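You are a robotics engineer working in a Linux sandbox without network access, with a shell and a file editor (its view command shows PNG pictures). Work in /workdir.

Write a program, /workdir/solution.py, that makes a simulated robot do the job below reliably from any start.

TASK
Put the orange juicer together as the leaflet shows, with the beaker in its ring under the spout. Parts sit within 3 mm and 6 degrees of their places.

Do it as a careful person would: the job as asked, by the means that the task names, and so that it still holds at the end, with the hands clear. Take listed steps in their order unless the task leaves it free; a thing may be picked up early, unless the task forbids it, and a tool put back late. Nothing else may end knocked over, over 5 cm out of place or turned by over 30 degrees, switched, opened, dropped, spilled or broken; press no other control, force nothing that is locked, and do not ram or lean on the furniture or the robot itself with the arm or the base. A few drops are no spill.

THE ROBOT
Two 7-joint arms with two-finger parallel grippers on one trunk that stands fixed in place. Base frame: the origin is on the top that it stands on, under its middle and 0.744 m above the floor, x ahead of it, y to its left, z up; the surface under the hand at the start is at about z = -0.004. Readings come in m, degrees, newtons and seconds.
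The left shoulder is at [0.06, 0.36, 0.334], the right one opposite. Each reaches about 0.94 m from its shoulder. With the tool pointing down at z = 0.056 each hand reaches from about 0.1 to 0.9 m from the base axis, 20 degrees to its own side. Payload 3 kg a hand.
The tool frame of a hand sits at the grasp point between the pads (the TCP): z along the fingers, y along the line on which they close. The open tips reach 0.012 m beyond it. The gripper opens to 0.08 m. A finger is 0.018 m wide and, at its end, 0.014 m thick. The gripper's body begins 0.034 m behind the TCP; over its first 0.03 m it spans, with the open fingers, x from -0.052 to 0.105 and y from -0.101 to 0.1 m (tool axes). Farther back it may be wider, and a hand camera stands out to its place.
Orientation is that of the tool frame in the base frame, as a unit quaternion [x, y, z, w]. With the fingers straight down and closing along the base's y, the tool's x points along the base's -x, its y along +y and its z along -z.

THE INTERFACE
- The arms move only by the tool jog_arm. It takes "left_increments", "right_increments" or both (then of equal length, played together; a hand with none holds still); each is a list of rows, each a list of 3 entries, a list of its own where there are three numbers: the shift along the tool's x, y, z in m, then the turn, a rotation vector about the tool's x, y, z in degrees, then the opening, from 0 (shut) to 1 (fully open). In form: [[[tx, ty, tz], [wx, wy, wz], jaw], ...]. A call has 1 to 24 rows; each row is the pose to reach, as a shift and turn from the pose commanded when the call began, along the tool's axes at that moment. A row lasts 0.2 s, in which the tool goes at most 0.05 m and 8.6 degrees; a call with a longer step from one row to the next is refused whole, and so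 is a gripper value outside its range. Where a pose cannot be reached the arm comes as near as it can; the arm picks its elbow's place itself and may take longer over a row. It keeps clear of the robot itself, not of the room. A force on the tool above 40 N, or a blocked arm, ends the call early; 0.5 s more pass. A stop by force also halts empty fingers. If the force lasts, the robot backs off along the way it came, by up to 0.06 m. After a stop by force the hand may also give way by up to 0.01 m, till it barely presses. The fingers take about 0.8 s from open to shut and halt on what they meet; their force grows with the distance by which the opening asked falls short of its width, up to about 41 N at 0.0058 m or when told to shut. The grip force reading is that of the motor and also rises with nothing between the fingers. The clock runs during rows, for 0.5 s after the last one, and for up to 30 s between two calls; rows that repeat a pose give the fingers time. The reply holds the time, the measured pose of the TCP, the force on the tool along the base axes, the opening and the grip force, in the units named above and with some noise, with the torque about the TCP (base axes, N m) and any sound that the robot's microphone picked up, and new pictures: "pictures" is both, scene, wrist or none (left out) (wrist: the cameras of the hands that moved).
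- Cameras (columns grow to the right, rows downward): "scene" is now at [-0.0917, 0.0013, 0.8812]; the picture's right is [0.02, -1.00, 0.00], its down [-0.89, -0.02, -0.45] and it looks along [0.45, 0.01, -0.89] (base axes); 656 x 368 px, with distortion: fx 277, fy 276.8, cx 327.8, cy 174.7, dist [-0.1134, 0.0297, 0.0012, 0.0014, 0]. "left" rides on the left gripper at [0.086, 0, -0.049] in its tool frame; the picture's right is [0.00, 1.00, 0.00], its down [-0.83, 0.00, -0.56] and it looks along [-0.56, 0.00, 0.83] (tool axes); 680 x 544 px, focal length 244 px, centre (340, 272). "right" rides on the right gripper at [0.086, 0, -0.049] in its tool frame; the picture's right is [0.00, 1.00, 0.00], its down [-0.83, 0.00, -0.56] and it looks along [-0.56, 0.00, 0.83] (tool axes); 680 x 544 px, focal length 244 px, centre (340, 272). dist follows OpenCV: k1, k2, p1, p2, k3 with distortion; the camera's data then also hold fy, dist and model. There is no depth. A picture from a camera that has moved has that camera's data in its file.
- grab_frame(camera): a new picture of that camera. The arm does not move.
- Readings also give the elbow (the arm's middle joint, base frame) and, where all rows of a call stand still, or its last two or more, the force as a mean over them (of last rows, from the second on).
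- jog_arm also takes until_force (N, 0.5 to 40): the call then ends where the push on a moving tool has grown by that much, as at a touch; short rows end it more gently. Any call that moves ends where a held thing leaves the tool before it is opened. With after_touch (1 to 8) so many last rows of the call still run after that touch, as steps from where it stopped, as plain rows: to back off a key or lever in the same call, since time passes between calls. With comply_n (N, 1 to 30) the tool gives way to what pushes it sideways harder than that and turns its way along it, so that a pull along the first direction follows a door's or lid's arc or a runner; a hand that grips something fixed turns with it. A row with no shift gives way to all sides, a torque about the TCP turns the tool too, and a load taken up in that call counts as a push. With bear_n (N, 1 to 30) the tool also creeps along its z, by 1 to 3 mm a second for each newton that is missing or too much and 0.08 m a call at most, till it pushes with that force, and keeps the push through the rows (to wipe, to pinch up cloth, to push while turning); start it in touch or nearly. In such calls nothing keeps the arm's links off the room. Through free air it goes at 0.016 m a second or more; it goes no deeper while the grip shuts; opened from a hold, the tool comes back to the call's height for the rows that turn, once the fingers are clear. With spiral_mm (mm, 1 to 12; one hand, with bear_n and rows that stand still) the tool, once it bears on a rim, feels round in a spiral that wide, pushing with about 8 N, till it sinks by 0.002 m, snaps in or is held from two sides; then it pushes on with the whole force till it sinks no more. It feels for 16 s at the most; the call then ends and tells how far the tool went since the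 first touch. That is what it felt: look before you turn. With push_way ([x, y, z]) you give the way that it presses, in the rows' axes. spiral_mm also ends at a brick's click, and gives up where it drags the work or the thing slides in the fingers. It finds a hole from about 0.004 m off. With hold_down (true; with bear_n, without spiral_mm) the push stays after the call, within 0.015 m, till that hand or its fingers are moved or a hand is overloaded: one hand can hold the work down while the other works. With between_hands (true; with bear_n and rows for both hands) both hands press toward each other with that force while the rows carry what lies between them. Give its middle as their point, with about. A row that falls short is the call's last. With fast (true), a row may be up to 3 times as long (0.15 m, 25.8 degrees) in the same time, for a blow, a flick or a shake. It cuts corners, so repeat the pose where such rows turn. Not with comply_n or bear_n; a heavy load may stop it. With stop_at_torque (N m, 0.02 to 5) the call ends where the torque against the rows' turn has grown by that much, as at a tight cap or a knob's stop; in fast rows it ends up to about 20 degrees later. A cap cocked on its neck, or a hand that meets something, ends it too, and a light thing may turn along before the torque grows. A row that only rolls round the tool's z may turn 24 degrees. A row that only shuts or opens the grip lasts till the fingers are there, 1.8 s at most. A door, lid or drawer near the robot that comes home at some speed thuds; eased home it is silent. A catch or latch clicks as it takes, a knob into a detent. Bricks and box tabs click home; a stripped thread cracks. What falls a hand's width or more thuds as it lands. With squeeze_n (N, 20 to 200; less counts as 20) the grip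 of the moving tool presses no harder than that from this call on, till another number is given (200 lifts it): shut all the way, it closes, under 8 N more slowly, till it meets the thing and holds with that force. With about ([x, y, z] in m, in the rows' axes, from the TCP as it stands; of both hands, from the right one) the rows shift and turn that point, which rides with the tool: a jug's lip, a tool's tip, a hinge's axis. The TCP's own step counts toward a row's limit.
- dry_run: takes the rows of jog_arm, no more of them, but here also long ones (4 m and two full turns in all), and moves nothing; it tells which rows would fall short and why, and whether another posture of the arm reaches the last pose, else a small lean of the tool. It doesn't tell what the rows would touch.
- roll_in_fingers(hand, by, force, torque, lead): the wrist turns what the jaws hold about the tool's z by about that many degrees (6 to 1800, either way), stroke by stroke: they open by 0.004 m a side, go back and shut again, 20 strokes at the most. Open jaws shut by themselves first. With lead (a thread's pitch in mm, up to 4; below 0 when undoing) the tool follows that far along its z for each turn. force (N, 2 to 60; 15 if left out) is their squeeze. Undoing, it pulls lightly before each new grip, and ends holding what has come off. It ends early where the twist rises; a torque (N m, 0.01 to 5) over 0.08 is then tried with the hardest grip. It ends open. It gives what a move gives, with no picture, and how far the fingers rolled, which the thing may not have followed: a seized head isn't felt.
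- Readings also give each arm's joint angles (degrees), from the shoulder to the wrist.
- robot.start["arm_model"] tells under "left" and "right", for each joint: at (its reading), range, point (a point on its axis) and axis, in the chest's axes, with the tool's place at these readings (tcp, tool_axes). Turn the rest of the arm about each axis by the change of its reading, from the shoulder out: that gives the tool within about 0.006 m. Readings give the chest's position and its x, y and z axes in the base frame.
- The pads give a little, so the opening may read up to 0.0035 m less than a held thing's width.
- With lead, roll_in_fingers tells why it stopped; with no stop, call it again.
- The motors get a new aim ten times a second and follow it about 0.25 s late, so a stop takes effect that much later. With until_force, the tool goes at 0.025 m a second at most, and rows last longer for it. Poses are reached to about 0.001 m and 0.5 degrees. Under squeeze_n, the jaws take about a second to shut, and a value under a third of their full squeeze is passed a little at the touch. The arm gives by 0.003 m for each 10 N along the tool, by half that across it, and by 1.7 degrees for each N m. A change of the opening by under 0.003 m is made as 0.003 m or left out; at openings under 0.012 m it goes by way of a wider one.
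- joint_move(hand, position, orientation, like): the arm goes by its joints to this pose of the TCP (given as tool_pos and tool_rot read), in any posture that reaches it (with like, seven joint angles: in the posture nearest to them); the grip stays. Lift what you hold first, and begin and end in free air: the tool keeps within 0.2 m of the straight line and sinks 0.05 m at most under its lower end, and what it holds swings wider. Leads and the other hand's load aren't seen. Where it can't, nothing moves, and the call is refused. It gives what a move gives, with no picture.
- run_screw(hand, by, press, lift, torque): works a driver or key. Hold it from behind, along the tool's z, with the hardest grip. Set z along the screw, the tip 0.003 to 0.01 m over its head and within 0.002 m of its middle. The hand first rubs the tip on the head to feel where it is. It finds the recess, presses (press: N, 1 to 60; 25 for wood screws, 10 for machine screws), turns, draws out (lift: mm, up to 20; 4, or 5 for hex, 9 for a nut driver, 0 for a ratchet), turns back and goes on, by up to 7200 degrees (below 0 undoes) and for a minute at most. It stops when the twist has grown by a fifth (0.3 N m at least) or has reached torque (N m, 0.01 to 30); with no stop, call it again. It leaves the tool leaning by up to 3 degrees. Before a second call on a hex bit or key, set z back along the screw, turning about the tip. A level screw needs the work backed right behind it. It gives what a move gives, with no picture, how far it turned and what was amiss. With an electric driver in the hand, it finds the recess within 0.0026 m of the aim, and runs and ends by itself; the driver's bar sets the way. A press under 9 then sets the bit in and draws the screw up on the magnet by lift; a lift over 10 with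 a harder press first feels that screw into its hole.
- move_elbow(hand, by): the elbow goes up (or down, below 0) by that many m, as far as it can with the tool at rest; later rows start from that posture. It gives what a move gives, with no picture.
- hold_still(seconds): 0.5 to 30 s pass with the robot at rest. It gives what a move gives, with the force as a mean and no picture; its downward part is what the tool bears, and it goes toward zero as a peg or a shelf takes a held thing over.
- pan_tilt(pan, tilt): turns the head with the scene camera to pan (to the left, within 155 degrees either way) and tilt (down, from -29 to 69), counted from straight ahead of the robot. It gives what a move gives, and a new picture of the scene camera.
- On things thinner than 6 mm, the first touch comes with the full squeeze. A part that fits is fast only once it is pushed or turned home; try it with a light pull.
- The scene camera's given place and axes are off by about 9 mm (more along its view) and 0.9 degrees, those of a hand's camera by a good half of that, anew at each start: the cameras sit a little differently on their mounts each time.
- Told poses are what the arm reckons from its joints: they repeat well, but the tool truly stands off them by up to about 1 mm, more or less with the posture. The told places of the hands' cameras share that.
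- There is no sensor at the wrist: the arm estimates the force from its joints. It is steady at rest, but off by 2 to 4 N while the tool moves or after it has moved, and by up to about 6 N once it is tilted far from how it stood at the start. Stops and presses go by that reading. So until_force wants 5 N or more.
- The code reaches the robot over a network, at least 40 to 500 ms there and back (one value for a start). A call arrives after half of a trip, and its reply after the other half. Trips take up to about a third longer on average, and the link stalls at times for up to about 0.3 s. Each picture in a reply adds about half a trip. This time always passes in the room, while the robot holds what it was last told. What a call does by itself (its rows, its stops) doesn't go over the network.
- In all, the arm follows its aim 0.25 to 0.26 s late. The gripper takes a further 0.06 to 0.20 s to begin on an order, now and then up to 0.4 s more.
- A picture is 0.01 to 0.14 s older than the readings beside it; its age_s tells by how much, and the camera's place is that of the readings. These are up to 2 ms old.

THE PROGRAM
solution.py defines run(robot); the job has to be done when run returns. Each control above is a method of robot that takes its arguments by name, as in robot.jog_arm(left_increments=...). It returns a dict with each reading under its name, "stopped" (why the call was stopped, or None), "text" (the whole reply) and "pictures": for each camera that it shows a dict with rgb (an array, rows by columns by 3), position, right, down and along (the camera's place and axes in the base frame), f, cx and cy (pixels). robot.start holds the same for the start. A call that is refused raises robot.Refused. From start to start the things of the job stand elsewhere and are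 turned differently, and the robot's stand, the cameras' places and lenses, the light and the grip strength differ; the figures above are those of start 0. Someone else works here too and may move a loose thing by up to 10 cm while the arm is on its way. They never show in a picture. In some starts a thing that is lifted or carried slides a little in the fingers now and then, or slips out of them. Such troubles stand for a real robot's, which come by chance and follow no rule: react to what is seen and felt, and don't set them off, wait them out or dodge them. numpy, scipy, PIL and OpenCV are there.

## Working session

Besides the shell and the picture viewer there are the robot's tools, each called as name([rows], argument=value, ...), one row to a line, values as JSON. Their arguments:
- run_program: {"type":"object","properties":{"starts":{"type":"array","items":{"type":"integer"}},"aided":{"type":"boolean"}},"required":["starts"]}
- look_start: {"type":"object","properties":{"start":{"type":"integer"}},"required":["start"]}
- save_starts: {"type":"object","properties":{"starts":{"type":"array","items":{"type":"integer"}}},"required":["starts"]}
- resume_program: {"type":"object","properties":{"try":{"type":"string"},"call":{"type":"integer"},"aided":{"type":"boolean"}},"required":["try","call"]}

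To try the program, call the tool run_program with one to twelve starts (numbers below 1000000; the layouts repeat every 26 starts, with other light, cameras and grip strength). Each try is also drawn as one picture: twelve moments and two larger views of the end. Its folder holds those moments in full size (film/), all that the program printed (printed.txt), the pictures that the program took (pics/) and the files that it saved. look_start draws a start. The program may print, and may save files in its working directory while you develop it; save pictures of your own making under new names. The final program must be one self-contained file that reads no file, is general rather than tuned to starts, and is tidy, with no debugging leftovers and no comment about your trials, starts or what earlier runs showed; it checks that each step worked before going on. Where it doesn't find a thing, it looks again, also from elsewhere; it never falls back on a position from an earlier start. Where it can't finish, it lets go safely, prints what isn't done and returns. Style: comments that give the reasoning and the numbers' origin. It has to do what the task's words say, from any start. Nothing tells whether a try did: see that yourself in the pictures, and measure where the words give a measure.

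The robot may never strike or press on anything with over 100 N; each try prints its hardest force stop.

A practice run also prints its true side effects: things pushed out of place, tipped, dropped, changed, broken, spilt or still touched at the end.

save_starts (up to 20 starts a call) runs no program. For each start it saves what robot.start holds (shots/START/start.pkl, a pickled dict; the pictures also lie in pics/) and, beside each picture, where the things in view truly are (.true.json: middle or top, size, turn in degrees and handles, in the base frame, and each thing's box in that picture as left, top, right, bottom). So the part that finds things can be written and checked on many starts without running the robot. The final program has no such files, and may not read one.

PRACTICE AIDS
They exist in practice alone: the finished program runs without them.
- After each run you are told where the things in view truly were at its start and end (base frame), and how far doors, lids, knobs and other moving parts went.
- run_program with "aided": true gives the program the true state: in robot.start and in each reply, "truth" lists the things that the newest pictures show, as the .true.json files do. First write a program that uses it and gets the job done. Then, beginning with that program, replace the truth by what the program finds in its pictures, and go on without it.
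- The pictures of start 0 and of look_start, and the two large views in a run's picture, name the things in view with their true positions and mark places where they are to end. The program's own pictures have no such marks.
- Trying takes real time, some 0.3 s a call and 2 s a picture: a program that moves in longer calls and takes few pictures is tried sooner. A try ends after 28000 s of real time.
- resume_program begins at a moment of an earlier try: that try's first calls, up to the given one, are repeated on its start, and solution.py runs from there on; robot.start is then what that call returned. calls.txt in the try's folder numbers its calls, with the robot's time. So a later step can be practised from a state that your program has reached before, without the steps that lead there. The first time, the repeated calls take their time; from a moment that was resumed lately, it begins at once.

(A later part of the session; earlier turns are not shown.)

```bash
cd /workdir/dev; cat src/40_arm.py src/50_shapes.py src/55_parts.py
```

```text
# ---------------------------------------------------------------------------
# The robot's controls
# ---------------------------------------------------------------------------
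FULL_OPENING = 0.08


class Link:
    """Makes the calls and keeps the newest of every reading."""

    def __init__(self, robot):
        self.robot = robot
        self.readings = dict(robot.start)

    def call(self, control, **arguments):
        reply = getattr(self.robot, control)(**arguments)
        self.readings.update(reply)
        return reply


class Arm:
    def __init__(self, link, side):
        self.link, self.side = link, side
        self.mount = np.eye(4)  # how its camera sits off the place that the robot tells
        self.jaw = min(self.width / FULL_OPENING, 1.0)

    def reading(self, name):
        return np.array(self.link.readings[f"{self.side}_{name}"], float)

    @property
    def joints(self):
        return self.reading("joint angles")

    @property
    def tool(self):
        return pose(self.reading("tool_pos"), Rotation.from_quat(self.reading("tool_rot")).as_matrix())

    @property
    def width(self):
        return float(self.reading("grip_width"))

    def rows(self, targets, step):
        """Rows through the target poses; 8 degrees keeps within a row's limit."""
        here = inverse(self.tool)
        rows, before = [], np.zeros(6)
        for target in targets:
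            move = here @ target
            after = np.concatenate([move[:3, 3], Rotation.from_matrix(move[:3, :3]).as_rotvec(degrees=True)])
            count = 1 + int(max(np.linalg.norm((after - before)[:3]) / step,
                                np.linalg.norm((after - before)[3:]) / 8))
            rows += [[row[:3].tolist(), row[3:].tolist(), self.jaw]
                     for row in np.linspace(before, after, count + 1)[1:]]
            before = after
        return rows

    def call(self, control, **arguments):
        return self.link.call(control, **arguments)

    def jog(self, rows, **options):
        return self.call("jog_arm", **{f"{self.side}_increments": rows}, **options)["stopped"]

    def stay(self, rows, **options):
        return self.jog([[[0, 0, 0], [0, 0, 0], self.jaw]] * rows, **options)

    def is_at(self, tool, within=0.003):
        """Whether the tool has this pose; a degree counts as a millimetre."""
        miss = twist_between(self.tool, tool)
        return max(np.linalg.norm(miss[:3]), 0.001 * np.degrees(np.linalg.norm(miss[3:]))) < within

    def slide(self, target, step=0.02, **options):
        """Go straight to a pose and settle there; returns why the call was stopped, if it was."""
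        for _ in range(3):
            rows = self.rows([target], step)
            stopped = self.jog((rows + rows[-1:])[:24], **options)
            if stopped or self.is_at(target):
                break
        return stopped

    def can_slide(self, targets):
        reply = self.link.call("dry_run", **{f"{self.side}_increments": self.rows(targets, 0.03)[:24]})
        return "fall short" not in reply["text"]

    def set_jaws(self, opening, **options):
        self.jaw = float(np.clip(opening / FULL_OPENING, 0, 1))
        self.stay(2, **options)

    def hop(self, joints):
        """One joint move; False if the robot refuses it."""
        tool = tool_pose(self.side, joints)
        try:
            stopped = self.call("joint_move", hand=self.side, position=tool[:3, 3].tolist(), like=joints.tolist(),
                                orientation=Rotation.from_matrix(tool[:3, :3]).as_quat().tolist())["stopped"]
        except self.link.robot.Refused:
            return False
        if stopped:
            raise Trouble(f"the {self.side} arm was stopped: {stopped}")
        return True


# ---------------------------------------------------------------------------
# Shapes: what a camera can see of a thing, as short pieces of edge between two faces
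# ---------------------------------------------------------------------------
MM = 0.001
EDGE = np.dtype([("point", float, 3), ("along", float, 3), ("faces", float, (2, 3)),
                 ("crease", float), ("clear", bool), ("round", bool), ("soft", bool)])


@dataclass
class Shape:
    """Edge pieces, and the solids that hide what is behind them.

    A piece shows where one of its faces turns away from the camera, and with the weight
    of its crease where both are seen. The pieces marked round look the same at any yaw.
    """
    edges: np.ndarray
    profiles: list = field(default_factory=list)  # solids of revolution: (frame, rows of radius and z)
    hulls: list = field(default_factory=list)  # convex solids: the planes of their faces
    corners: list = field(default_factory=list)  # points round each solid of either kind

    def __add__(self, other):
        return Shape(np.concatenate([self.edges, other.edges]),
                     self.profiles + other.profiles, self.hulls + other.hulls, self.corners + other.corners)

    def only(self, chosen):
        return Shape(self.edges[chosen], self.profiles, self.hulls, self.corners)

    @property
    def marks(self):
        """The pieces that tell its yaw."""
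        return self.only(~self.edges["round"])

    @property
    def core(self):
        """The round pieces, if it has any; they can be found without knowing its yaw."""
        return self.only(self.edges["round"] == self.edges["round"].any())

    def at(self, frame):
        """The same shape, set at a frame."""
        edges, axes = self.edges.copy(), frame[:3, :3]
        edges["point"] = placed(frame, edges["point"])
        edges["along"], edges["faces"] = edges["along"] @ axes.T, edges["faces"] @ axes.T
        edges["round"] &= np.hypot(*frame[:2, 3]) < 0.005 and tilt_of(frame) < 5
        return Shape(edges, [(frame @ own, profile) for own, profile in self.profiles],
                     [planes @ inverse(frame) for planes in self.hulls], [placed(frame, points) for points in self.corners])

    def hides(self, points, eye):
        """Which points a solid hides from the eye; both are in the shape's frame."""
        hidden = np.zeros(len(points), bool)
        with np.errstate(invalid="ignore", divide="ignore"):
            for planes in self.hulls:
                hidden |= crosses_hull(planes, points, eye - points)
            for frame, profile in self.profiles:
                hidden |= crosses_lathe(profile, placed(inverse(frame), points), (eye - points) @ frame[:3, :3])
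        return hidden


def crosses_hull(planes, points, sights):
    closing = sights @ planes[:, :3].T
    crossing = -(points @ planes[:, :3].T + planes[:, 3]) / closing
    return np.where(closing < 0, crossing, 0).max(1, initial=0) < np.where(closing >= 0, crossing, 1).min(1, initial=1)


def crosses_lathe(profile, points, sights):
    """Each stretch of the profile sweeps a cone; solve for the share of it where a line of sight hits."""
    (radius, z), (widening, rise) = profile[:-1].T, np.diff(profile, axis=0).T
    start, rate = (z - points[:, 2:]) / sights[:, 2:], rise / sights[:, 2:]
    pp, ps, ss = ((u[:, :2] * v[:, :2]).sum(1, keepdims=True)
                  for u, v in ((points, points), (points, sights), (sights, sights)))
    a = ss * rate ** 2 - widening ** 2
    b = rate * (ps + start * ss) - radius * widening
    c = pp + 2 * start * ps + start ** 2 * ss - radius ** 2
    share = (np.sqrt(b * b - a * c) * [[[1]], [[-1]]] - b) / a
    return ((np.abs(share - 0.5) <= 0.5) & (np.abs(start + share * rate - 0.5) < 0.5)).any((0, 2))


def pieces(starts, ends, faces=0.0, creases=1.0, step=5.3):
    """Straight edges in pieces no longer than the step. Without faces they show from every side."""
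    whole = np.zeros(starts.shape[:-1], EDGE)
    whole["point"], whole["along"], whole["faces"], whole["crease"] = starts, ends - starts, faces, creases
    counts = (np.linalg.norm(ends - starts, axis=-1).ravel() / step).astype(int) + 1
    edges = np.repeat(whole.ravel(), counts)
    edges["along"] *= MM / np.repeat(counts, counts)[:, None]
    edges["point"] = MM * edges["point"] + np.concatenate([np.arange(n) + 0.5 for n in counts])[:, None] * edges["along"]
    edges["clear"] = not np.any(faces)
    return edges


def loft(loops, creases, corner, step=8.0):
    """Edges of the skin over loops of points (loops, corners, 3) that run counterclockwise."""
    onward = np.roll(loops, -1, 1)
    normals = unit(np.cross(onward[1:] - loops[:-1], loops[1:] - onward[:-1]))
    return np.concatenate([
        pieces(loops[1:-1], onward[1:-1], np.stack([normals[:-1], normals[1:]], 2), np.array(creases)[1:-1, None], step),
        pieces(loops[:-1], loops[1:], np.stack([np.roll(normals, 1, 1), normals], 2),
               corner * (np.abs(normals[..., Z]) < 0.5))])


def polygon(sides, first=0.0):
    return rot(Z, first + np.arange(sides) * 360 / sides)[:, :2, X]


def lathe(profile, clear=False, soft=False):
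    """A solid of revolution. The profile's rows (radius, z, crease) run outward, up and inward."""
    profile = np.array(profile, float)
    ring = polygon(60 if profile[:, 0].max() > 45 else 36 if profile[:, 0].max() > 18 else 24)
    ring = ring * 2 / (1 + np.cos(np.pi / len(ring)))  # corners and sides straddle the true circle
    loops = np.array([np.c_[radius * ring, np.full(len(ring), z)] for radius, z, _ in profile])
    edges = loft(loops, profile[:, 2], 0)
    edges["clear"], edges["soft"], edges["round"] = clear, soft, True
    if clear:
        return Shape(edges)
    return Shape(edges, profiles=[(np.eye(4), MM * profile[:, :2])], corners=[MM * loops[:, ::2].reshape(-1, 3)])


def block(outline, bottom, top, crease=0.6, corner=0.4):
    """An upright prism on a convex, counterclockwise outline."""
    outline = np.array(outline, float)
    middle = 0 * outline + outline.mean(0)
    loops = np.array([np.c_[loop, np.full(len(outline), z)]
                      for loop, z in ((middle, bottom), (outline, bottom), (outline, top), (middle, top))])
    return Shape(loft(loops, (0, 0, crease, 0), corner)) + solid(loops[1:3].reshape(-1, 3))


def solid(corners):
    """The convex hull of some corners, which only hides things."""
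    corners = MM * np.array(corners, float)
    return Shape(np.zeros(0, EDGE), hulls=[np.unique(ConvexHull(corners).equations.round(9), axis=0)], corners=[corners])


def rectangle(x0, x1, y0, y1):
    return [(x0, y0), (x1, y0), (x1, y1), (x0, y1)]


def hexagon(across_flats):
    return polygon(6, 30) * across_flats / np.sqrt(3)


def hex_bar(profile):
    """A convex hexagonal bar; the profile's rows are (width across the flats, z, crease)."""
    loops = np.array([np.c_[hexagon(width), np.full(6, z)] for width, z, _ in profile])
    return Shape(loft(loops, np.array(profile)[:, 2], 0.5, step=2.5)) + solid(loops.reshape(-1, 3))


def mirrored(half):
    """A counterclockwise outline from its half at positive x."""
    return half + [(-x, y) for x, y in half[::-1]]


def lines(*ends, step=5.3):
    return Shape(pieces(*np.array(ends, float).swapaxes(0, 1), step=step))


def loop(outline, z):
    corners = [(x, y, z) for x, y in outline]
    return lines(*zip(corners, corners[1:] + corners[:1]))


# Sizes in mm, fitted to calibrated pictures. Each part stands on z = 0, round its own axis;
# the base's ring and fork and the bowl's spout lie toward -y.
RING = pose((0, -109 * MM, 0))
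BOARD = pose((0, -0.0963, 0.005), rot(X, -30))
SHAPES = {
    "base": (lathe([(65, 10.3, 0), (64.1, 10.3, 0.5), (58.4, 91.6, 0), (57.9, 91.6, 0.6), (57.9, 99.4, 0.6), (55, 100.5, 0),
                    (0, 100.5, 0)])
             + lathe([(15, 100.5, 0), (13.7, 100.5, 0.4), (13.7, 116, 0.5), (0, 116, 0)])
             + loop(hexagon(11.9), 116.1)
             + lathe([(32, 10.3, 0), (31.1, 10.3, 1), (31.1, 15.4, 0.2), (27.2, 15.4, 0.2), (27.2, 10.3, 1), (0, 10.3, 0)]).at(RING)
             + block(mirrored([(22.1, -145.7), (35.3, -139.7), (44, -128.4), (65.8, -40.1),
                               (65.8, 40.9), (56.5, 57.3), (40.5, 65.9)]), 2.5, 10.3, 0.4, 0)
             + solid([(x, y, z) for x in (-17, 17) for y in (-78, -58) for z in (90, 104)])),
    "beaker": lathe([(0, 0, 0), (26, 0.8, 0.6), (29.1, 75, 1), (26.1, 75, 1), (23.2, 4.1, 1), (0, 4.1, 0)], clear=True),
    "spindle": hex_bar([(0, 0, 0), (10.6, 0, 1), (12, 2.5, 0.2), (12, 67.5, 0.2), (10.6, 70, 1), (0, 70, 0)]),
    "holder": block(rectangle(-29.9, 29.9, -29.9, 29.9), 0, 23.4),
    "bowl": (lathe([(0, 0, 0), (54.3, 0, 0), (67.9, 9.6, 0), (68.1, 44.8, 1), (64.9, 44.8, 1), (64.8, 11.1, 0.5),
                    (58.1, 3.7, 0.5), (18, 3.7, 0), (18, 21.2, 0.6), (15.5, 21.2, 0.8), (15.5, 0, 0)])
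             + block(rectangle(-9.4, -6.8, -99, -57), 0, 11.1, 1, 0) + block(rectangle(6.8, 9.4, -99, -57), 0, 11.1, 1, 0)
             + solid([(x, y, z) for x in (-8, 8) for y in (-99, -57) for z in (0, 3.5)])),
    "strainer": lathe([(0, 0, 0), (63, 0.9, 0), (62.9, 11.2, 0.6), (60, 11.2, 0.6), (60, 4.3, 0.3), (15.9, 4.3, 0.3),
                       (15.9, 15.5, 0.6), (7.4, 15.5, 0.8), (7.4, 0, 0)]),
    "lemon cone": lathe([(0, 0, 0), (27, 0, 0), (27, 2.9, 0.4), (21, 2.9, 0.3), (20.8, 12, 0), (18.4, 22, 0),
                         (13.3, 32, 0), (6.3, 40, 0), (0, 42.8, 0)]),
    "orange cone": lathe([(0, 40, 0), (19, 19, 0), (21.5, 0, 0.8), (28.8, 0, 0.4), (28.9, 12, 0), (25.7, 25, 0),
                          (19.8, 38, 0), (8.5, 50, 0), (0, 54, 0)]),
    "cover": (lathe([(0, 0, 0), (63.2, 0, 0.3), (63.2, 8.5, 0.6), (68.7, 8.5, 1), (62.8, 11.8, 0), (55.8, 48.4, 0),
                     (39.9, 65.2, 0.3), (0, 65.2, 0)], clear=True)
              + lathe([(0, 66.3, 0), (8.9, 66.3, 0), (8.9, 73.6, 0), (12.6, 73.6, 0), (12.8, 75, 0), (12.8, 86.6, 0), (11.9, 88, 0.3), (0, 88, 0)])),
    # The leaflet's board leans back by 30 degrees; its border and the lines between its panels show.
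    "leaflet": (lines(*[((u, 0, 0), (u, 0, 300)) for u in (-210, 210)], *[((-210, 0, v), (210, 0, v)) for v in (0, 300)],
                      *[((u, 0, 8), (u, 0, 269)) for u in (-201, -121, -41, 41, 121, 201)], step=10)
                + solid([(u, depth, v) for u in (-208, 208) for depth in (1, 4) for v in (2, 298)])).at(BOARD)
               + solid([(x, y, z) for x, y in rectangle(-212, 212, -90, 98) for z in (0, 2)]),  # its floor
}
# On its side the clear beaker shows only as a haze with a soft outline.
LYING_BEAKER = lathe([(0, 0, 0), (25.5, 0.8, 0.4), (28.3, 75, 0.4), (0, 75, 0)], soft=True)
# The borders of a finger's rubber tip, and the whole finger as a solid; y points away from the pad.
FINGER = (lines(((8.7, 2, 9.8), (8.7, 7, 9.8)), ((8.7, 9.4, 7), (8.7, 9.5, -5)),
                ((7, 7.7, -6), (-7, 7.7, -6)), ((-8.7, 1.5, -5.3), (-8.7, 5.5, -5.3)), step=1.3)
          + solid([(x, y, z) for x in (-8.3, 8.3) for y in (-1, 14) for z in (-5, 8.5)])
          + solid([(x, y, z) for x in (-9, 9) for y, z in ((10.5, -7), (15, -7), (14, -40), (29, -40))]))
```

```bash
cd /workdir/dev; cat src/60_vision.py
```

```text
# ---------------------------------------------------------------------------
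# Seeing: shapes are searched for, and then fitted to, the edges in calibrated pictures
# ---------------------------------------------------------------------------
@dataclass
class Body:
    shape: Shape
    frame: np.ndarray


def sampled(image, pixels):
    """The image's values at pixel positions (rows, columns, 2)."""
    return cv2.remap(image, pixels.astype(np.float32, copy=False), None, cv2.INTER_LINEAR)


class Layer:
    """A picture with some blur, and each edge's direction in it as a vector at twice its angle.

    That vector has length 1 at any edge well above the grain.
    """

    def __init__(self, rgb, blur):
        self.image = cv2.GaussianBlur(rgb.astype(np.float32), (0, 0), blur)
        across, down = (cv2.Scharr(self.image, -1, *order, scale=1 / 32) for order in ((1, 0), (0, 1)))
        energy = (across ** 2 + down ** 2).sum(2)
        self.grain = max(float(np.sqrt(np.median(energy))), 0.5 / blur)
        self.directions = (np.dstack([(across ** 2 - down ** 2).sum(2), 2 * (across * down).sum(2)])
                           / (energy + (2.5 * self.grain) ** 2)[..., None])

    def nearest_edges(self, pixels, normals, reach):
        """How far along its normal an edge lies from each pixel, and how sure (0 to 1) that is.

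        All edges within about the reach have a say, the nearer and clearer ones more.
        """
        steps = 0.5 * np.arange(-int(5 * reach) - 3, int(5 * reach) + 4)
        line = pixels[:, None] + steps[:, None] * normals[:, None]
        aside = 1.2 * normals[:, None] @ [[0, 1], [-1, 0]]
        left, middle, right = (sampled(self.image, line + k * aside) for k in (-1, 0, 1))
        colours = (left + middle + right) / 3
        slope = np.linalg.norm(colours[:, 2:] - colours[:, :-2], axis=2)
        askew = np.linalg.norm(left - right, axis=2)[:, 2:-2] / 2.4
        before, here, after = slope[:, :-2], slope[:, 1:-1], slope[:, 2:]
        offsets = steps[2:-2] + np.clip(0.25 * (before - after) / np.minimum(before - 2 * here + after, -1e-6), -0.3, 0.3)
        clearness = (here > before) * (here >= after) * here ** 2 / (here ** 2 + (3 * self.grain) ** 2 + (2.5 * askew) ** 2)
        says = clearness ** 2 * np.exp(-0.5 * (offsets / reach) ** 2)
        return (says * offsets).sum(1) / (says.sum(1) + 1e-9), says.max(1)


class View:
    """A picture of a hand's camera. The arm's mount corrects where the camera is said to be."""
    PALM_ROW = 470  # the gripper's body may cover the picture below this row

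    def __init__(self, arm, picture):
        self.arm, self.tool = arm, arm.tool
        axes = Rotation.from_matrix(np.array([picture[key] for key in ("right", "down", "along")]).T)
        self.told = pose(picture["position"], axes.as_matrix())
        self.focal = float(picture["f"])
        self.centre = np.float32([picture["cx"], picture["cy"]]) - 0.5  # counted from the first pixel's middle
        self.fingers = [Body(FINGER, self.tool @ upright(0, 0, 0, turn) @ pose((0, arm.width / 2, 0)))
                        for turn in (0, 180)]
        self.foreground = list(self.fingers)  # and what they hold
        self.sharp, self.soft = Layer(picture["rgb"], 0.7), Layer(picture["rgb"], 1.5)
        self.open = np.zeros(picture["rgb"].shape[:2], np.uint8)
        self.open[3:self.PALM_ROW, 3:-3] = 1

    @property
    def frame(self):
        return self.told @ self.arm.mount

    def pixels(self, local):
        """Where points given in the camera's axes lie in the picture."""
        return local[..., :2] * (self.focal / np.maximum(local[..., 2:], 0.01)) + self.centre

    def shows(self, pixels):
        column, row = np.clip(pixels.round().astype(int), 0, np.array(self.open.shape[::-1]) - 1).T
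        return self.open[row, column] > 0

    def unexplained(self, bodies):
        """The same view with the edges of some bodies blanked out, which leaves what else lies on them."""
        view = copy(self)
        view.open = self.open.copy()
        for body in bodies:
            local, normals, _ = self.outline(body, bodies)
            half = normals @ [[0, 1], [-1, 0]] * 0.003 * self.focal / local[:, 2:]
            strokes = self.pixels(local)[:, None] + np.stack([-half, half], 1)
            cv2.polylines(view.open, strokes.round().astype(np.int32), False, 0, 3)
        return view

    def without(self, bodies):
        """The same view with the foreground and some bodies blanked out, which leaves the rest of the table."""
        view = copy(self)
        view.open, view.foreground = self.open.copy(), []
        for body in list(bodies) + self.foreground:
            for corners in body.shape.corners:
                pixels = self.pixels(placed(inverse(self.frame) @ body.frame, corners))
                cv2.fillConvexPoly(view.open, cv2.convexHull(pixels.round().astype(np.int32)), 0)
        view.open = cv2.erode(view.open, np.ones((5, 5), np.uint8))
        return view

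    def outline(self, body, others=()):
        """The visible edge pieces of a body: their points in the camera's axes, their normals
        in the picture, and weights that grow with their lengths there."""
        edges, camera = body.shape.edges, self.frame
        to_camera = inverse(camera) @ body.frame
        eye = inverse(to_camera)[:3, 3]
        front = (np.einsum("nkj,nj->nk", edges["faces"], eye - edges["point"]) > 0).sum(1)
        weight = np.where(front == 1, np.where(edges["clear"], np.maximum(edges["crease"], 0.5), 1),
                          edges["crease"] * ((front == 2) | edges["clear"]))
        edges, weight = edges[weight > 0], weight[weight > 0]
        local = placed(to_camera, edges["point"])
        along = self.pixels(local + edges["along"] @ to_camera[:3, :3].T) - self.pixels(local)
        seen = np.flatnonzero(local[:, Z] > 0.03)
        lifted = edges["point"] + 0.0006 * unit(edges["faces"].sum(1))  # clear of the edge's own solid
        for other in [body] + [other for other in others if other is not body]:
            to_other = inverse(other.frame) @ body.frame
            seen = seen[~other.shape.hides(placed(to_other, lifted[seen]), placed(to_other, eye))]
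        weight = weight * np.minimum(np.linalg.norm(along, axis=1), 8)
        return local[seen], unit(along[seen] @ [[0, 1], [-1, 0]]), weight[seen]

    def layer(self, shape):
        return self.soft if shape.edges["soft"].any() else self.sharp

    def equations(self, body, others, reach):
        """Weighted rows (slopes by a twist of the camera's axes, miss in pixels) for a body's edges."""
        local, normals, weight = self.outline(body, list(others) + self.foreground)
        inside = self.shows(self.pixels(local))
        local, normals, weight = local[inside], normals[inside], weight[inside]
        if not len(local):
            return np.zeros((0, 6)), np.zeros(0), np.zeros(2)
        miss, sure = self.layer(body.shape).nearest_edges(self.pixels(local), normals, reach)
        slope = np.c_[normals, -(normals * local[:, :2]).sum(1) / local[:, Z]] * self.focal / local[:, 2:]
        # Neighbouring pieces share their errors: 6 pixels of edge count as one measurement.
        root = np.sqrt(weight / 6 * sure) / reach
        return np.c_[slope, np.cross(local, slope)] * root[:, None], miss * root, np.array([weight @ sure, weight.sum()])


def twist_change(frame):
    """The matrix that turns a twist along a frame's own axes into one along its parent's."""
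    axes = frame[:3, :3]
    return np.block([[axes, np.cross(frame[:3, 3], axes.T).T], [np.zeros((3, 3)), axes]])


def leeway(aside, up, lean, turn):
    """Standard deviations of a twist, from metres and degrees."""
    return np.array([aside, aside, up, *np.radians([lean, lean, turn])])


MOUNT_ERROR = leeway(0.0035, 0.006, 0.4, 0.4)  # from the data sheet; z is along the view
REACHES = (2.5, 2.0, 1.5, 1.5, 1.0, 1.0, 0.7, 0.7, 0.7)  # pixels, from one round of a fit to the next
SCAN_SAMPLES = 64  # points along an outline


def fit(views, shape, frame, others, pivot, sigmas):
    """Move a shape onto the edges in the views, by a twist of the pivot that stays within the sigmas.

    Returns the share of the outline that lies right on edges, and the new frame. The share tells near
    misses apart better than a scan's score does; under 200 pixels of outline, it is discounted by half.
    """
    now, offset = pivot, inverse(pivot) @ frame
    for reach in REACHES:
        normal, pull, tally = np.diag(sigmas ** -2.0), -twist_between(pivot, now) / sigmas ** 2, 0
        for view in views:
            slopes, miss, found = view.equations(Body(shape, now @ offset), others, reach)
            slopes = slopes @ twist_change(inverse(view.frame) @ now)
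            normal, pull, tally = normal + slopes.T @ slopes, pull + slopes.T @ miss, tally + found
        now = nudged(now, np.linalg.solve(normal, pull))
    return tally[0] / (tally[1] + 200), now @ offset


def calibrate(arm, views, bodies, reaches):
    """Fit the camera's mount, the table's height and the bodies' places on it, all at once.

    Views from all round tell the mount's turn and its shift across the tool; the finger tips
    tell its shift along the tool.
    """
    prior = np.concatenate([MOUNT_ERROR, [0.01], np.tile([0.05, 0.05, 0.5], len(bodies))]) ** -2.0
    for reach in reaches:
        normal, pull = np.diag(prior), np.zeros(len(prior))
        pull[:6] = -twist_between(np.eye(4), arm.mount) * prior[:6]
        for view in views:
            for k, body in enumerate(bodies + view.fingers):
                slopes, miss, _ = view.equations(body, bodies, reach)
                rows = np.zeros((len(miss), len(prior)))
                rows[:, :6] = -slopes
                if k < len(bodies):
                    own = slopes @ twist_change(inverse(view.frame) @ body.frame)
                    rows[:, [7 + 3 * k, 8 + 3 * k, 6, 9 + 3 * k]] = own[:, [0, 1, 2, 5]]
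                normal, pull = normal + rows.T @ rows, pull + rows.T @ miss
        step = np.linalg.solve(normal, pull)
        arm.mount = nudged(arm.mount, step[:6])
        for body, (x, y, turn) in zip(bodies, step[7:].reshape(-1, 3)):
            body.frame = body.frame @ upright(x, y, step[6], np.degrees(turn))


def scan(views, shape, frames, shifts, others=(), blur=1.5, doubt=1):
    """Scores (frames, shifts), from 0 to about 1, of how well the views show the shape so placed.

    The outline is worked out once for each frame, so the shifts have to be a few centimetres at most.
    The more doubt, the more a place loses where little of the outline can be seen.
    """
    total, seen = np.zeros((2, len(frames), len(shifts)))
    for view in views:
        directions = cv2.GaussianBlur(view.layer(shape).directions * view.open[..., None], (0, 0), blur)
        directions *= float(np.hypot(1, blur / 1.5))  # makes up for the blur's thinning of a line
        moves = (shifts @ view.frame[:3, :3]).astype(np.float32)
        for k, frame in enumerate(frames):
            local, normals, weight = view.outline(Body(shape, frame), list(others) + view.foreground)
            if len(local) < 3:
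                continue
            chosen = np.searchsorted(np.cumsum(weight), (np.arange(SCAN_SAMPLES) + 0.5) / SCAN_SAMPLES * weight.sum())
            pixels = view.pixels(local[chosen].astype(np.float32) + moves[:, None])
            wanted = np.c_[normals[:, 0] ** 2 - normals[:, 1] ** 2, 2 * normals.prod(1)][chosen]
            share = np.sqrt(weight.sum()) / SCAN_SAMPLES
            total[k] += share * (sampled(directions, pixels).reshape(len(shifts), -1) @ np.float32(wanted.ravel()))
            seen[k] += share * sampled(view.open, pixels).sum(1)
    return total / (seen + 2 + doubt * len(views))


def score_at(views, shape, frame, others=()):
    return scan(views, shape, [frame], np.zeros((1, 3)), others, blur=1)[0, 0]


def grid(half, step, heights=(0.0,)):
    """Shifts over a square."""
    line = step * np.arange(-round(half / step), round(half / step) + 1)
    return np.stack(np.meshgrid(line, line, heights), -1).reshape(-1, 3)


def cube(half, step):
    return grid(half, step, np.unique(grid(half, step)))


def best(pairs):
    """The (score, frame) pair with the highest score."""
    return max(pairs, key=lambda pair: pair[0])


def best_places(views, shape, frames, shifts, others=(), count=1, free=None, absent=None, **options):
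    """The best few (score, frame) pairs of a scan, at least 0.015 m apart.

    Only places that free allows count, and they lose where the shape called absent shows too.
    """
    scores = scan(views, shape, frames, shifts, others, **options)
    if absent:
        scores -= 0.7 * np.maximum(scan(views, absent, frames, shifts, others, **options), 0)
    places = np.array(frames)[:, None, :3, 3] + shifts
    if free:
        scores[~free(places)] = -1
    found = []
    for _ in range(count):
        k, i = np.unravel_index(scores.argmax(), scores.shape)
        found.append((scores[k, i], shifted(frames[k], shifts[i])))
        scores[np.linalg.norm(places - places[k, i], axis=2) < 0.015] = -1
    return found


def best_place(*arguments, **options):
    return best_places(*arguments, **options)[0][1]


def mount_from_fingers(views):
    """A first guess of a camera's mount: the shift that brings the finger tips onto their edges."""
    shifts = grid(0.0096, 0.0008, np.arange(-0.016, 0.016, 0.0012))
    scores = sum(scan([view], FINGER, [finger.frame for finger in view.fingers], shifts @ view.frame[:3, :3].T).sum(0)
                 for view in views)
    return pose(-shifts[scores.argmax()])
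```

```bash
cd /workdir/dev; cat src/65_world.py
```

```text
# ---------------------------------------------------------------------------
# The juicer, and what is known of where its parts are
# ---------------------------------------------------------------------------
@dataclass(frozen=True)
class Part:
    name: str
    seat: np.ndarray  # its place in the base's frame
    entry: float  # the height over its seat at which the fit begins
    lift: float  # a height over its seat at which it clears all that is below
    grip: float  # the height over its foot at which the jaws take it
    opening: float
    width: float  # what the jaws read when they hold it
    rocking: float = 15  # a tilt from which it surely rocks back onto its foot
    lying: tuple = ()  # the other tilts at which it rests on a table
    fallen: bool = False  # whether opening and width are those of a pinch on it as it lies

    @property
    def period(self):
        """The turn about its axis after which the same grip fits again; 0 if any turn will do."""
        return 360 if self.fallen else PERIODS.get(self.name, 0)


PARTS = {part.name: part for part in (  # in the leaflet's order; step 1 is the base itself
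    Part("beaker", raised(RING, 0.0103), 0.006, 0.115, 0.070, 0.076, 0.057, 15, (88, 180)),
    Part("spindle", pose(0.100 * UP), 0.016, 0.055, 0.055, 0.04, 0.012, 2, (90,)),
    Part("bowl", pose(0.1003 * UP), 0.017, 0.095, 0.039, 0.03, 0.0035),
    Part("strainer", pose(0.122 * UP), 0.048, 0.08, 0.018, 0.055, 0.031),
    Part("lemon cone", pose(0.138 * UP), 0.032, 0.06, 0.017, 0.06, 0.041, 35, (113,)),
    Part("orange cone", pose(0.141 * UP), 0.04, 0.07, 0.023, 0.075, 0.056, 31, (119,)),
    Part("cover", pose(0.137 * UP), 0.009, 0.085, 0.083, 0.05, 0.025))}
BASE = Part("base", np.eye(4), 0, 0.07, 0.1145, 0.05, 0.024)  # drawn along by its boss, should it stand in the way
PERIODS = {"base": 360, "bowl": 360, "leaflet": 360, "holder": 90, "spindle": 60}  # the rest is round
IN_HOLDER = pose(0.005 * UP)  # where the spindle waits

# The room that each thing takes up: (y, half x, half y, border, bottom, top, wall) of upright prisms, in mm.
BULK = {
    "base": [(-40, 46, 86, 20, 0, 16), (0, 0, 0, 64, 0, 55), (0, 0, 0, 61, 0, 101), (0, 0, 0, 14, 0, 116),
             (-67, 16, 10, 0, 90, 113)],
    "beaker": [(0, 0, 0, 29, 0, 75)],
    "spindle": [(0, 0, 0, 7, 0, 70)],
    "holder": [(0, 30, 30, 0, 0, 24)],
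    "bowl": [(0, 0, 0, 68, 0, 45, 3.5), (-83, 10, 16, 0, 0, 12), (0, 0, 0, 18, 0, 21)],
    "strainer": [(0, 0, 0, 63, 0, 11), (0, 0, 0, 16, 0, 16)],
    "lemon cone": [(0, 0, 0, 27, 0, 3), (0, 0, 0, 21, 0, 28), (0, 0, 0, 15, 0, 43)],
    "orange cone": [(0, 0, 0, 29, 0, 33), (0, 0, 0, 22, 0, 54)],
    "cover": [(0, 0, 0, 69, 0, 12), (0, 0, 0, 62, 0, 55), (0, 0, 0, 50, 0, 66), (0, 0, 0, 13, 0, 88)],
}
WALL_FOOT = lines(((0, -600, 0), (0, 600, 0)), step=15)
ON_TABLE = leeway(0.003, 1e-6, 1e-4, 2.5)  # a thing that stands can only slide and turn
LOOSE = leeway(0.002, 0.002, 3, 3)
MOVED = 0.008  # a thing that is this far from where it was last seen has been moved
FALLEN = 45  # a tilt beyond which a part has to be stood up before it can be fitted
TABLE_TILES = [(x, y) for x in np.arange(0, 0.71, 0.1) for y in np.arange(-0.5, 0.61, 0.1)]  # the arms' reach


def tiles_round(frame, half):
    return grid(half, 0.1)[:, :2] + frame[:2, 3]


def bulk(name, frame):
    if name == "leaflet":  # the board, the table under it, and the leg that props it up
        return [prism(frame @ BOARD, 0.21, 0.003, 0, 0, 0.3), prism(frame, 0.21, 0.09, 0, 0, 0.015),
                prism(frame @ pose((0, 0.096, 0), rot(X, 9)), 0.21, 0.003, 0, 0, 0.268)]
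    return [prism(frame @ pose((0, MM * y, 0)), *MM * np.array(sizes)) for y, *sizes in BULK[name]]


def looks(name, frame):
    return LYING_BEAKER if name == "beaker" and abs(tilt_of(frame) - 90) < 45 else SHAPES[name]


def balls_round(name):
    """Small balls all over a thing's edges, about 0.02 m apart."""
    points = SHAPES[name].edges["point"]
    points = points[np.unique((points / 0.02).round(), axis=0, return_index=True)[1]]
    return np.c_[points, np.full(len(points), 0.005)]


def middle(name, frame=np.eye(4)):
    """A thing's frame, shifted along its axis to half its height."""
    return frame @ pose(SHAPES[name].edges["point"][:, Z].max() / 2 * UP)


def heights(name, frame):
    """The heights of a thing's lowest and highest point."""
    z = placed(frame, SHAPES[name].edges["point"])[:, Z]
    return z.min(), z.max()


def attitudes(part):
    """The ways in which a part rests on a level top, in one list for each tilt.

    The slim spindle needs finer steps. Its ends are alike, and the one toward the robot counts as its top.
    """
    yaws = range(90, 270, 7) if part.name == "spindle" else range(0, 360, 15)
    return [[rot(Z, yaw) @ rot(Y, tilt) for yaw in (yaws if tilt % 180 else [0])] for tilt in (0,) + part.lying]


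class World:
    SEEN = 0.3  # bare table and other things score up to about 0.25 in a scan, the thing itself 0.45 or more

    def __init__(self):
        self.bodies = {}
        self.installed = []
        self.mistakes = []  # (name, frame) wherever a closer look showed that a thing is not
        self.glimpsed = set()  # things that have been moved, and whose yaw has yet to be seen from all round
        self.table = -0.004
        self.wall = None

    def frame(self, name):
        return self.bodies[name].frame

    def seat(self, part):
        """Where a part belongs. The cover goes into the bowl, which has 2 mm of play on the base."""
        seat = self.frame("base") @ part.seat
        if part.name == "cover":
            seat[:2, 3] = self.frame("bowl")[:2, 3]
        return upright(*seat[:3, 3], yaw_of(seat))

    def group(self, name):
        """A thing with all that it carries."""
        if name == "base":
            return [name] + self.installed
        if name == "holder" and {name, "spindle"} <= set(self.bodies) and np.linalg.norm(
                (inverse(self.frame(name) @ IN_HOLDER) @ self.frame("spindle"))[:3, 3]) < 0.006:
            return [name, "spindle"]
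        return [name]

    def carrier(self, name):
        """The thing by which another is best found."""
        return "holder" if name in self.group("holder") else name

    def stacked_at(self, frame):
        """The parts that the fingers reach into or over at a place."""
        return [name for name in PARTS if name in self.bodies and apart(self.frame(name), frame) < 0.01]

    def others(self, names):
        return [body for name, body in self.bodies.items() if name not in names]

    def things(self, without=()):
        return [piece for name, body in self.bodies.items() if name not in without for piece in bulk(name, body.frame)]

    def wall_prism(self):
        return prism(self.wall @ pose((0.495, 0, 0)), 0.5, 2, 0, 0, 1.5)

    def room(self):
        """Table, wall and the sides of the work place. Until they are found, a safe guess of all that may stand there."""
        sides = [prism(upright(0, y, 0), 2, 0.5, 0, 0, 1.5) for y in (-1.5, 1.5)]
        if self.wall is None:
            return sides + [prism(np.eye(4), 2, 2, 0, -0.1, 0.2), prism(upright(1.06, 0, 0), 0.5, 2, 0, 0, 1.5),
                            prism(upright(0.7, 0.3, 0), 0.2, 0.5, 0, 0, 0.28)]
        return sides + [prism(np.eye(4), 2, 2, 0, -0.1, self.table - 0.003),
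                        self.wall_prism(),
                        prism(upright(0, -1.2, 0), 2, 0.53, 0, 0, 0.1)]  # what lies on the next table

    def room_round(self, name, frames, cover=None):
        """How far a thing, or some balls that go with it, would be from all else at each of some frames."""
        rest, frames = self.things(self.group(name)) + TRUNK + [self.wall_prism()], np.array(frames)
        cover = balls_round(name) if cover is None else cover
        return ball_clearance(rest, frames[:, :3, 3], frames[:, :3, :3], cover).min(1)

    def shape(self, name, frame=np.eye(4)):
        """The shape of a thing with all that it carries."""
        shape = looks(name, frame)
        for carried in self.group(name)[1:]:
            shape += SHAPES[carried].at(inverse(self.frame(name)) @ self.frame(carried))
        return shape

    def put(self, name, frame):
        for carried in self.group(name)[1:]:
            self.bodies[carried].frame = frame @ inverse(self.frame(name)) @ self.frame(carried)
        self.bodies[name] = Body(SHAPES[name], frame)

    def on_table(self, name, frame):
        """The frame, let down till the thing touches the table."""
        return raised(frame, self.table - (heights(name, frame)[0] if tilt_of(frame) > 0.1 else frame[Z, 3]))

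    def resting(self, name, frame):
        """The nearest frame in which a thing rests on the bare table."""
        tilt = min((0,) + PARTS.get(name, BASE).lying, key=lambda tilt: abs(tilt - tilt_of(frame)))
        axes = rot(Z, bearing_of(frame) if tilt else yaw_of(frame)) @ rot(Y, tilt)
        return self.on_table(name, pose(middle(name, frame)[:3, 3], axes) @ inverse(middle(name)))

    def is_level(self, name, frame):
        """Whether a thing rests on the bare table or where it belongs, and doesn't lean on another."""
        *lean, height = (frame - self.resting(name, frame))[Z]
        feet = np.array([0, IN_HOLDER[Z, 3], PARTS.get(name, BASE).seat[Z, 3]])
        return np.abs(lean).max() < 0.002 and np.abs(height - feet).min() < 0.0002

    def is_seated(self, part, frame):
        """Whether a frame is the part's seat, within the task's 3 mm and 6 degrees."""
        miss = inverse(self.seat(part)) @ frame
        return (np.linalg.norm(miss[:3, 3]) < 0.003 and tilt_of(miss) < 6
                and (part.name != "bowl" or abs(yaw_of(miss)) < 6))

    def refine(self, name, views, frame):
        """(score, frame) of the best fit close to a frame."""
        shape, others = self.shape(name, frame), self.others(self.group(name))
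        turns = range(-30, 30, 5) if name == "spindle" else (-2, 0, 2) if name in PERIODS else (0,)
        frame = best_place(views, shape, [turned(frame, turn) for turn in turns], grid(0.004, 0.0008), others)
        sigmas = ON_TABLE if self.is_level(name, frame) else LOOSE
        frame = fit(views, shape, frame, others, pose(middle(name, frame)[:3, 3]), sigmas)[1]
        return score_at(views, shape, frame, others), frame

    def spun(self, name, views, frame):
        """The frame, turned about its own axis till what isn't round about the thing fits best."""
        if name not in PERIODS:
            return frame
        frames = [frame @ upright(0, 0, 0, turn) for turn in range(0, PERIODS[name], 3)]
        return best_place(views, self.shape(name).marks, frames, grid(0, 1), self.others(self.group(name)))

    def settle(self, name, views, frame):
        """(share, frame) of the best fit within about 0.015 m and 25 degrees of a part's frame."""
        centre = middle(name)
        shape, others, frame = looks(name, frame).at(inverse(centre)), self.others([name]), frame @ centre
        for swing, reach, blur in ((12, 0.009, 2.5), (8, 0.0045, 2), (4, 0.003, 1.5)):
            frames = [frame @ pose(axes=rot(X, a) @ rot(Y, b)) for a, b, _ in grid(swing, swing)]
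            frame = best_place(views, shape.core, frames, cube(reach, reach / 3), others, blur=blur, doubt=15)
        frame = self.spun(name, views, frame @ inverse(centre)) @ centre
        share, frame = fit(views, shape, frame, others, frame, LOOSE)
        return share, frame @ inverse(centre)

    def level(self, name, views, frame, known=False):
        """(share, frame) of the best fit at a frame's height and tilt.

        These are likelier than others, so the share gets a bonus, and more so at a known place. An upright
        spindle shows so little from above that any straight line would beat it without a large one.
        """
        share, frame = fit(views, looks(name, frame), frame, self.others([name]), pose(frame[:3, 3]), ON_TABLE)
        return share * (1.2 if not known else 3 if name == "spindle" else 1.5), frame

    def likely_places(self, name, views, tiles):
        """Rough frames in which a part may lie: on some tiles of the table, or on things where it was last seen."""
        centre = middle(name)
        solids = (TRUNK + self.things([name, "beaker", "cover"])
                  + [self.wall_prism(), prism(self.frame("leaflet"), 0.21, 0.1, 0.015, 0, 0.1)])
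        options = dict(count=3, doubt=15, free=lambda places: gaps(solids, places).min(-1) > -0.003)
        if name == "spindle":  # any long straight edge looks like it, but goes on beyond its ends
            options["absent"] = SHAPES[name].at(pose(0.045 * UP)) + SHAPES[name].at(pose(-0.115 * UP))
        bare = [view.without(self.others([name])) for view in views]
        plain = [view.without([self.bodies["leaflet"]]) for view in views]
        places = []
        for group in attitudes(PARTS[name]):
            shape = looks(name, group[0]).core.at(inverse(centre))
            height = middle(name, self.on_table(name, pose(axes=group[0])))[Z, 3]
            step = 0.004 if len(group) > 1 else 0.002
            frames = [pose((x, y, height), axes) for x, y in tiles for axes in group]
            places += best_places(bare, shape, frames, grid(0.048, step), blur=500 * step, **options)
            frames = [pose((*self.frame(name)[:2, 3], height + level), axes)
                      for level in (0.03, 0.09, 0.15) for axes in group]
            shifts = grid(0.072, step + 0.002, np.arange(-0.027, 0.03, step + 0.002))
            places += best_places(plain, shape, frames, shifts, blur=500 * step + 0.5, **options)
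        return [frame @ inverse(centre) for _, frame in places]

    def likelihood(self, name, frame):
        """A tilted part has to lean on something, and can't be inside it by more than its bulk is generous."""
        points = placed(frame, SHAPES[name].edges["point"])
        if points[:, Z].min() < self.table - 0.006 or gaps(self.things([name, "beaker"]), points).min() < -0.014:
            return 0.3
        return 1 if self.room_round(name, [frame])[0] < 0.002 else 0.6

    def times_mistaken(self, name, frame):
        return sum(other == name and apart(frame, wrong) < 0.02 and abs(tilt_of(frame) - tilt_of(wrong)) < 10
                   for other, wrong in self.mistakes)

    def hunt(self, part, views, tiles):
        """Find a part that may lie anyhow; False if even the best place is doubtful."""
        name = part.name
        views = [view.unexplained(self.others([name])) for view in views]
        found = []
        for rough in [self.frame(name)] + self.likely_places(name, views, tiles):
            share, frame = self.settle(name, views, rough)
            found.append((share * self.likelihood(name, frame), frame))
            rest = self.resting(name, frame)
            if np.linalg.norm((rest - frame)[:3, Z]) < 0.25 and abs((rest - frame)[Z, 3]) < 0.01:
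                found.append(self.level(name, views, rest))
        homes = [self.seat(part)]
        if name == "spindle":
            homes += [self.frame("holder") @ IN_HOLDER, upright(*self.frame(name)[:2, 3], self.table)]
        found += [self.level(name, views, self.spun(name, views, home), known=True) for home in homes]
        share, frame = best((share * 0.6 ** self.times_mistaken(name, frame), frame) for share, frame in found)
        self.put(name, frame)
        self.glimpsed.discard(name)
        return max(share, score_at(views, looks(name, frame), frame, self.others([name]))) > self.SEEN + 0.05

    def search(self, name, views, tiles, levels=(0.0,)):
        """(score, frame) of the best place for an upright thing on the free parts of some tiles of the table.

        Where a thing has a round body, that is found first, and then its yaw by the rest of it.
        """
        body, group = self.shape(name).core, self.group(name)
        others = self.others(group)
        taken = self.things(group) + [(frame, (*size[:5], -0.025)) for frame, size in TRUNK]  # without its margin
        yaws = [0] if body.edges["round"].any() else range(0, PERIODS[name], 23)
        radius = MM * max(max(row[1], row[3]) for row in BULK[name])
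        places = best_places([view.without(others) for view in views], body,
                             [upright(x, y, self.table, yaw) for x, y in tiles for yaw in yaws],
                             grid(0.048, 0.004), blur=1.5 + (len(levels) > 1), count=3,
                             free=lambda places: gaps(taken, places + 0.008 * UP).min(-1) > radius - 0.01)
        found = []
        for _, frame in places:
            frame = best_place(views, body, [frame], grid(0.006, 0.0015, levels), others)
            found.append(self.refine(name, views, self.spun(name, views, frame)))
        return best(found)

    def follow(self, name, views):
        """Find a thing where it was or, since someone may have moved it, nearby. False if it isn't seen."""
        score, frame = self.refine(name, views, self.frame(name))
        if score < 0.7 and tilt_of(frame) < 0.1:
            other_score, other_frame = self.search(name, views, tiles_round(frame, 0.1))
            if other_score > max(1.25 * score, self.SEEN + 0.1):
                score, frame = other_score, other_frame
        if score < self.SEEN:
            return False
        if name in PERIODS and apart(frame, self.frame(name)) > MOVED:
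            self.glimpsed.add(name)
        self.put(name, frame)
        return True

    def find_again(self, name, views):
        """Search views from all round for an upright thing that has been moved. False if it isn't seen."""
        score, frame = self.search(name, views, tiles_round(self.frame(name), 0.2))
        if score < self.SEEN:
            return False
        self.glimpsed.discard(name)
        self.put(name, frame)
        return True

    def in_plain_view(self, name, view):
        body = Body(self.shape(name), self.frame(name))
        local, _, weight = view.outline(body, self.others(self.group(name)) + view.foreground)
        return weight @ view.shows(view.pixels(local)) > 0.7 * view.outline(body)[2].sum()

    def follow_neighbours(self, name, views):
        """Keep track of the loose things round a thing, as far as the views show them."""
        for other in list(self.bodies):
            if (other not in self.installed + [self.carrier(name), "leaflet", "spindle"]
                    and apart(self.frame(other), self.frame(name)) < 0.25
                    and any(self.in_plain_view(other, view) for view in views)):
                self.follow(other, views)

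    def looks_seated(self, part, views):
        """Whether the views show a part in its seat, and not just close to it."""
        name, others = part.name, self.others([part.name])
        views = [view.unexplained(others) for view in views]
        frame = best([self.level(name, views, self.frame(name), known=True), self.settle(name, views, self.frame(name))])[1]
        if name == "bowl" and score_at(views, SHAPES[name].marks, frame, others) < self.SEEN:  # its spout
            return False
        return self.is_seated(part, frame) and score_at(views, SHAPES[name], frame, others) > self.SEEN / 2

    def find_surroundings(self, views):
        """The leaflet stands at the back and faces the robot; the wall meets the table behind everything."""
        leaflet = SHAPES["leaflet"]
        frames = [upright(x, y, self.table, yaw) for x in (0.5, 0.7) for y in np.arange(-0.5, 0.61, 0.2)
                  for yaw in range(-122, -57, 4)]
        rough = best_places(views, leaflet, frames, grid(0.1, 0.008), blur=2.5, count=12)
        score, frame = best(best_places(views, leaflet, [turned(frame, yaw) for yaw in range(-3, 4)],
                                        grid(0.012, 0.002), blur=1)[0] for _, frame in rough)
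        if score < 0.5:
            raise Trouble("the leaflet is not to be seen")
        self.put("leaflet", frame)
        frames = [upright(x, 0, self.table, yaw) for x in (0.55, 0.65, 0.75, 0.85) for yaw in np.arange(-27, 27.1, 0.75)]
        score, wall = best_places(views, WALL_FOOT, frames, np.outer(np.arange(-0.05, 0.05, 0.003), (1, 0, 0)),
                                  self.others(()), blur=2)[0]
        if score < self.SEEN:
            raise Trouble("the wall is not to be seen")
        return wall

    def calibrate(self, views, reaches):
        """Calibrate each hand's camera on all that has been found; the arms agree on the table's height."""
        levels = []
        for arm in dict.fromkeys(view.arm for view in views):
            bodies = [body for name, body in self.bodies.items() if name != "leaflet"]
            calibrate(arm, [view for view in views if view.arm is arm], bodies, reaches)
            levels.append(self.frame("base")[2, 3])
        self.table = np.mean(levels)
        for body in self.bodies.values():
            body.frame = raised(body.frame, self.table - levels[-1])

    def discover(self, views):
        """Find everything, large things first, so that their edges don't pass for small ones."""
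        self.bodies = {}
        for arm in dict.fromkeys(view.arm for view in views):
            arm.mount = mount_from_fingers([view for view in views if view.arm is arm])
        score, base = self.search("base", views, TABLE_TILES, levels=np.arange(-0.012, 0.013, 0.003))
        if score < self.SEEN:
            raise Trouble("the base is not to be seen")
        self.put("base", base)
        self.calibrate(views, (3, 3) + REACHES)
        wall = self.find_surroundings(views)
        for name in ("bowl", "strainer", "cover", "orange cone", "lemon cone", "holder", "beaker"):
            score, frame = self.search(name, views, TABLE_TILES)
            if score < self.SEEN:
                raise Trouble(f"the {name} is not to be seen")
            self.put(name, frame)
        self.calibrate(views, REACHES[2:])
        self.put("spindle", self.frame("holder") @ IN_HOLDER)
        self.wall = wall
```

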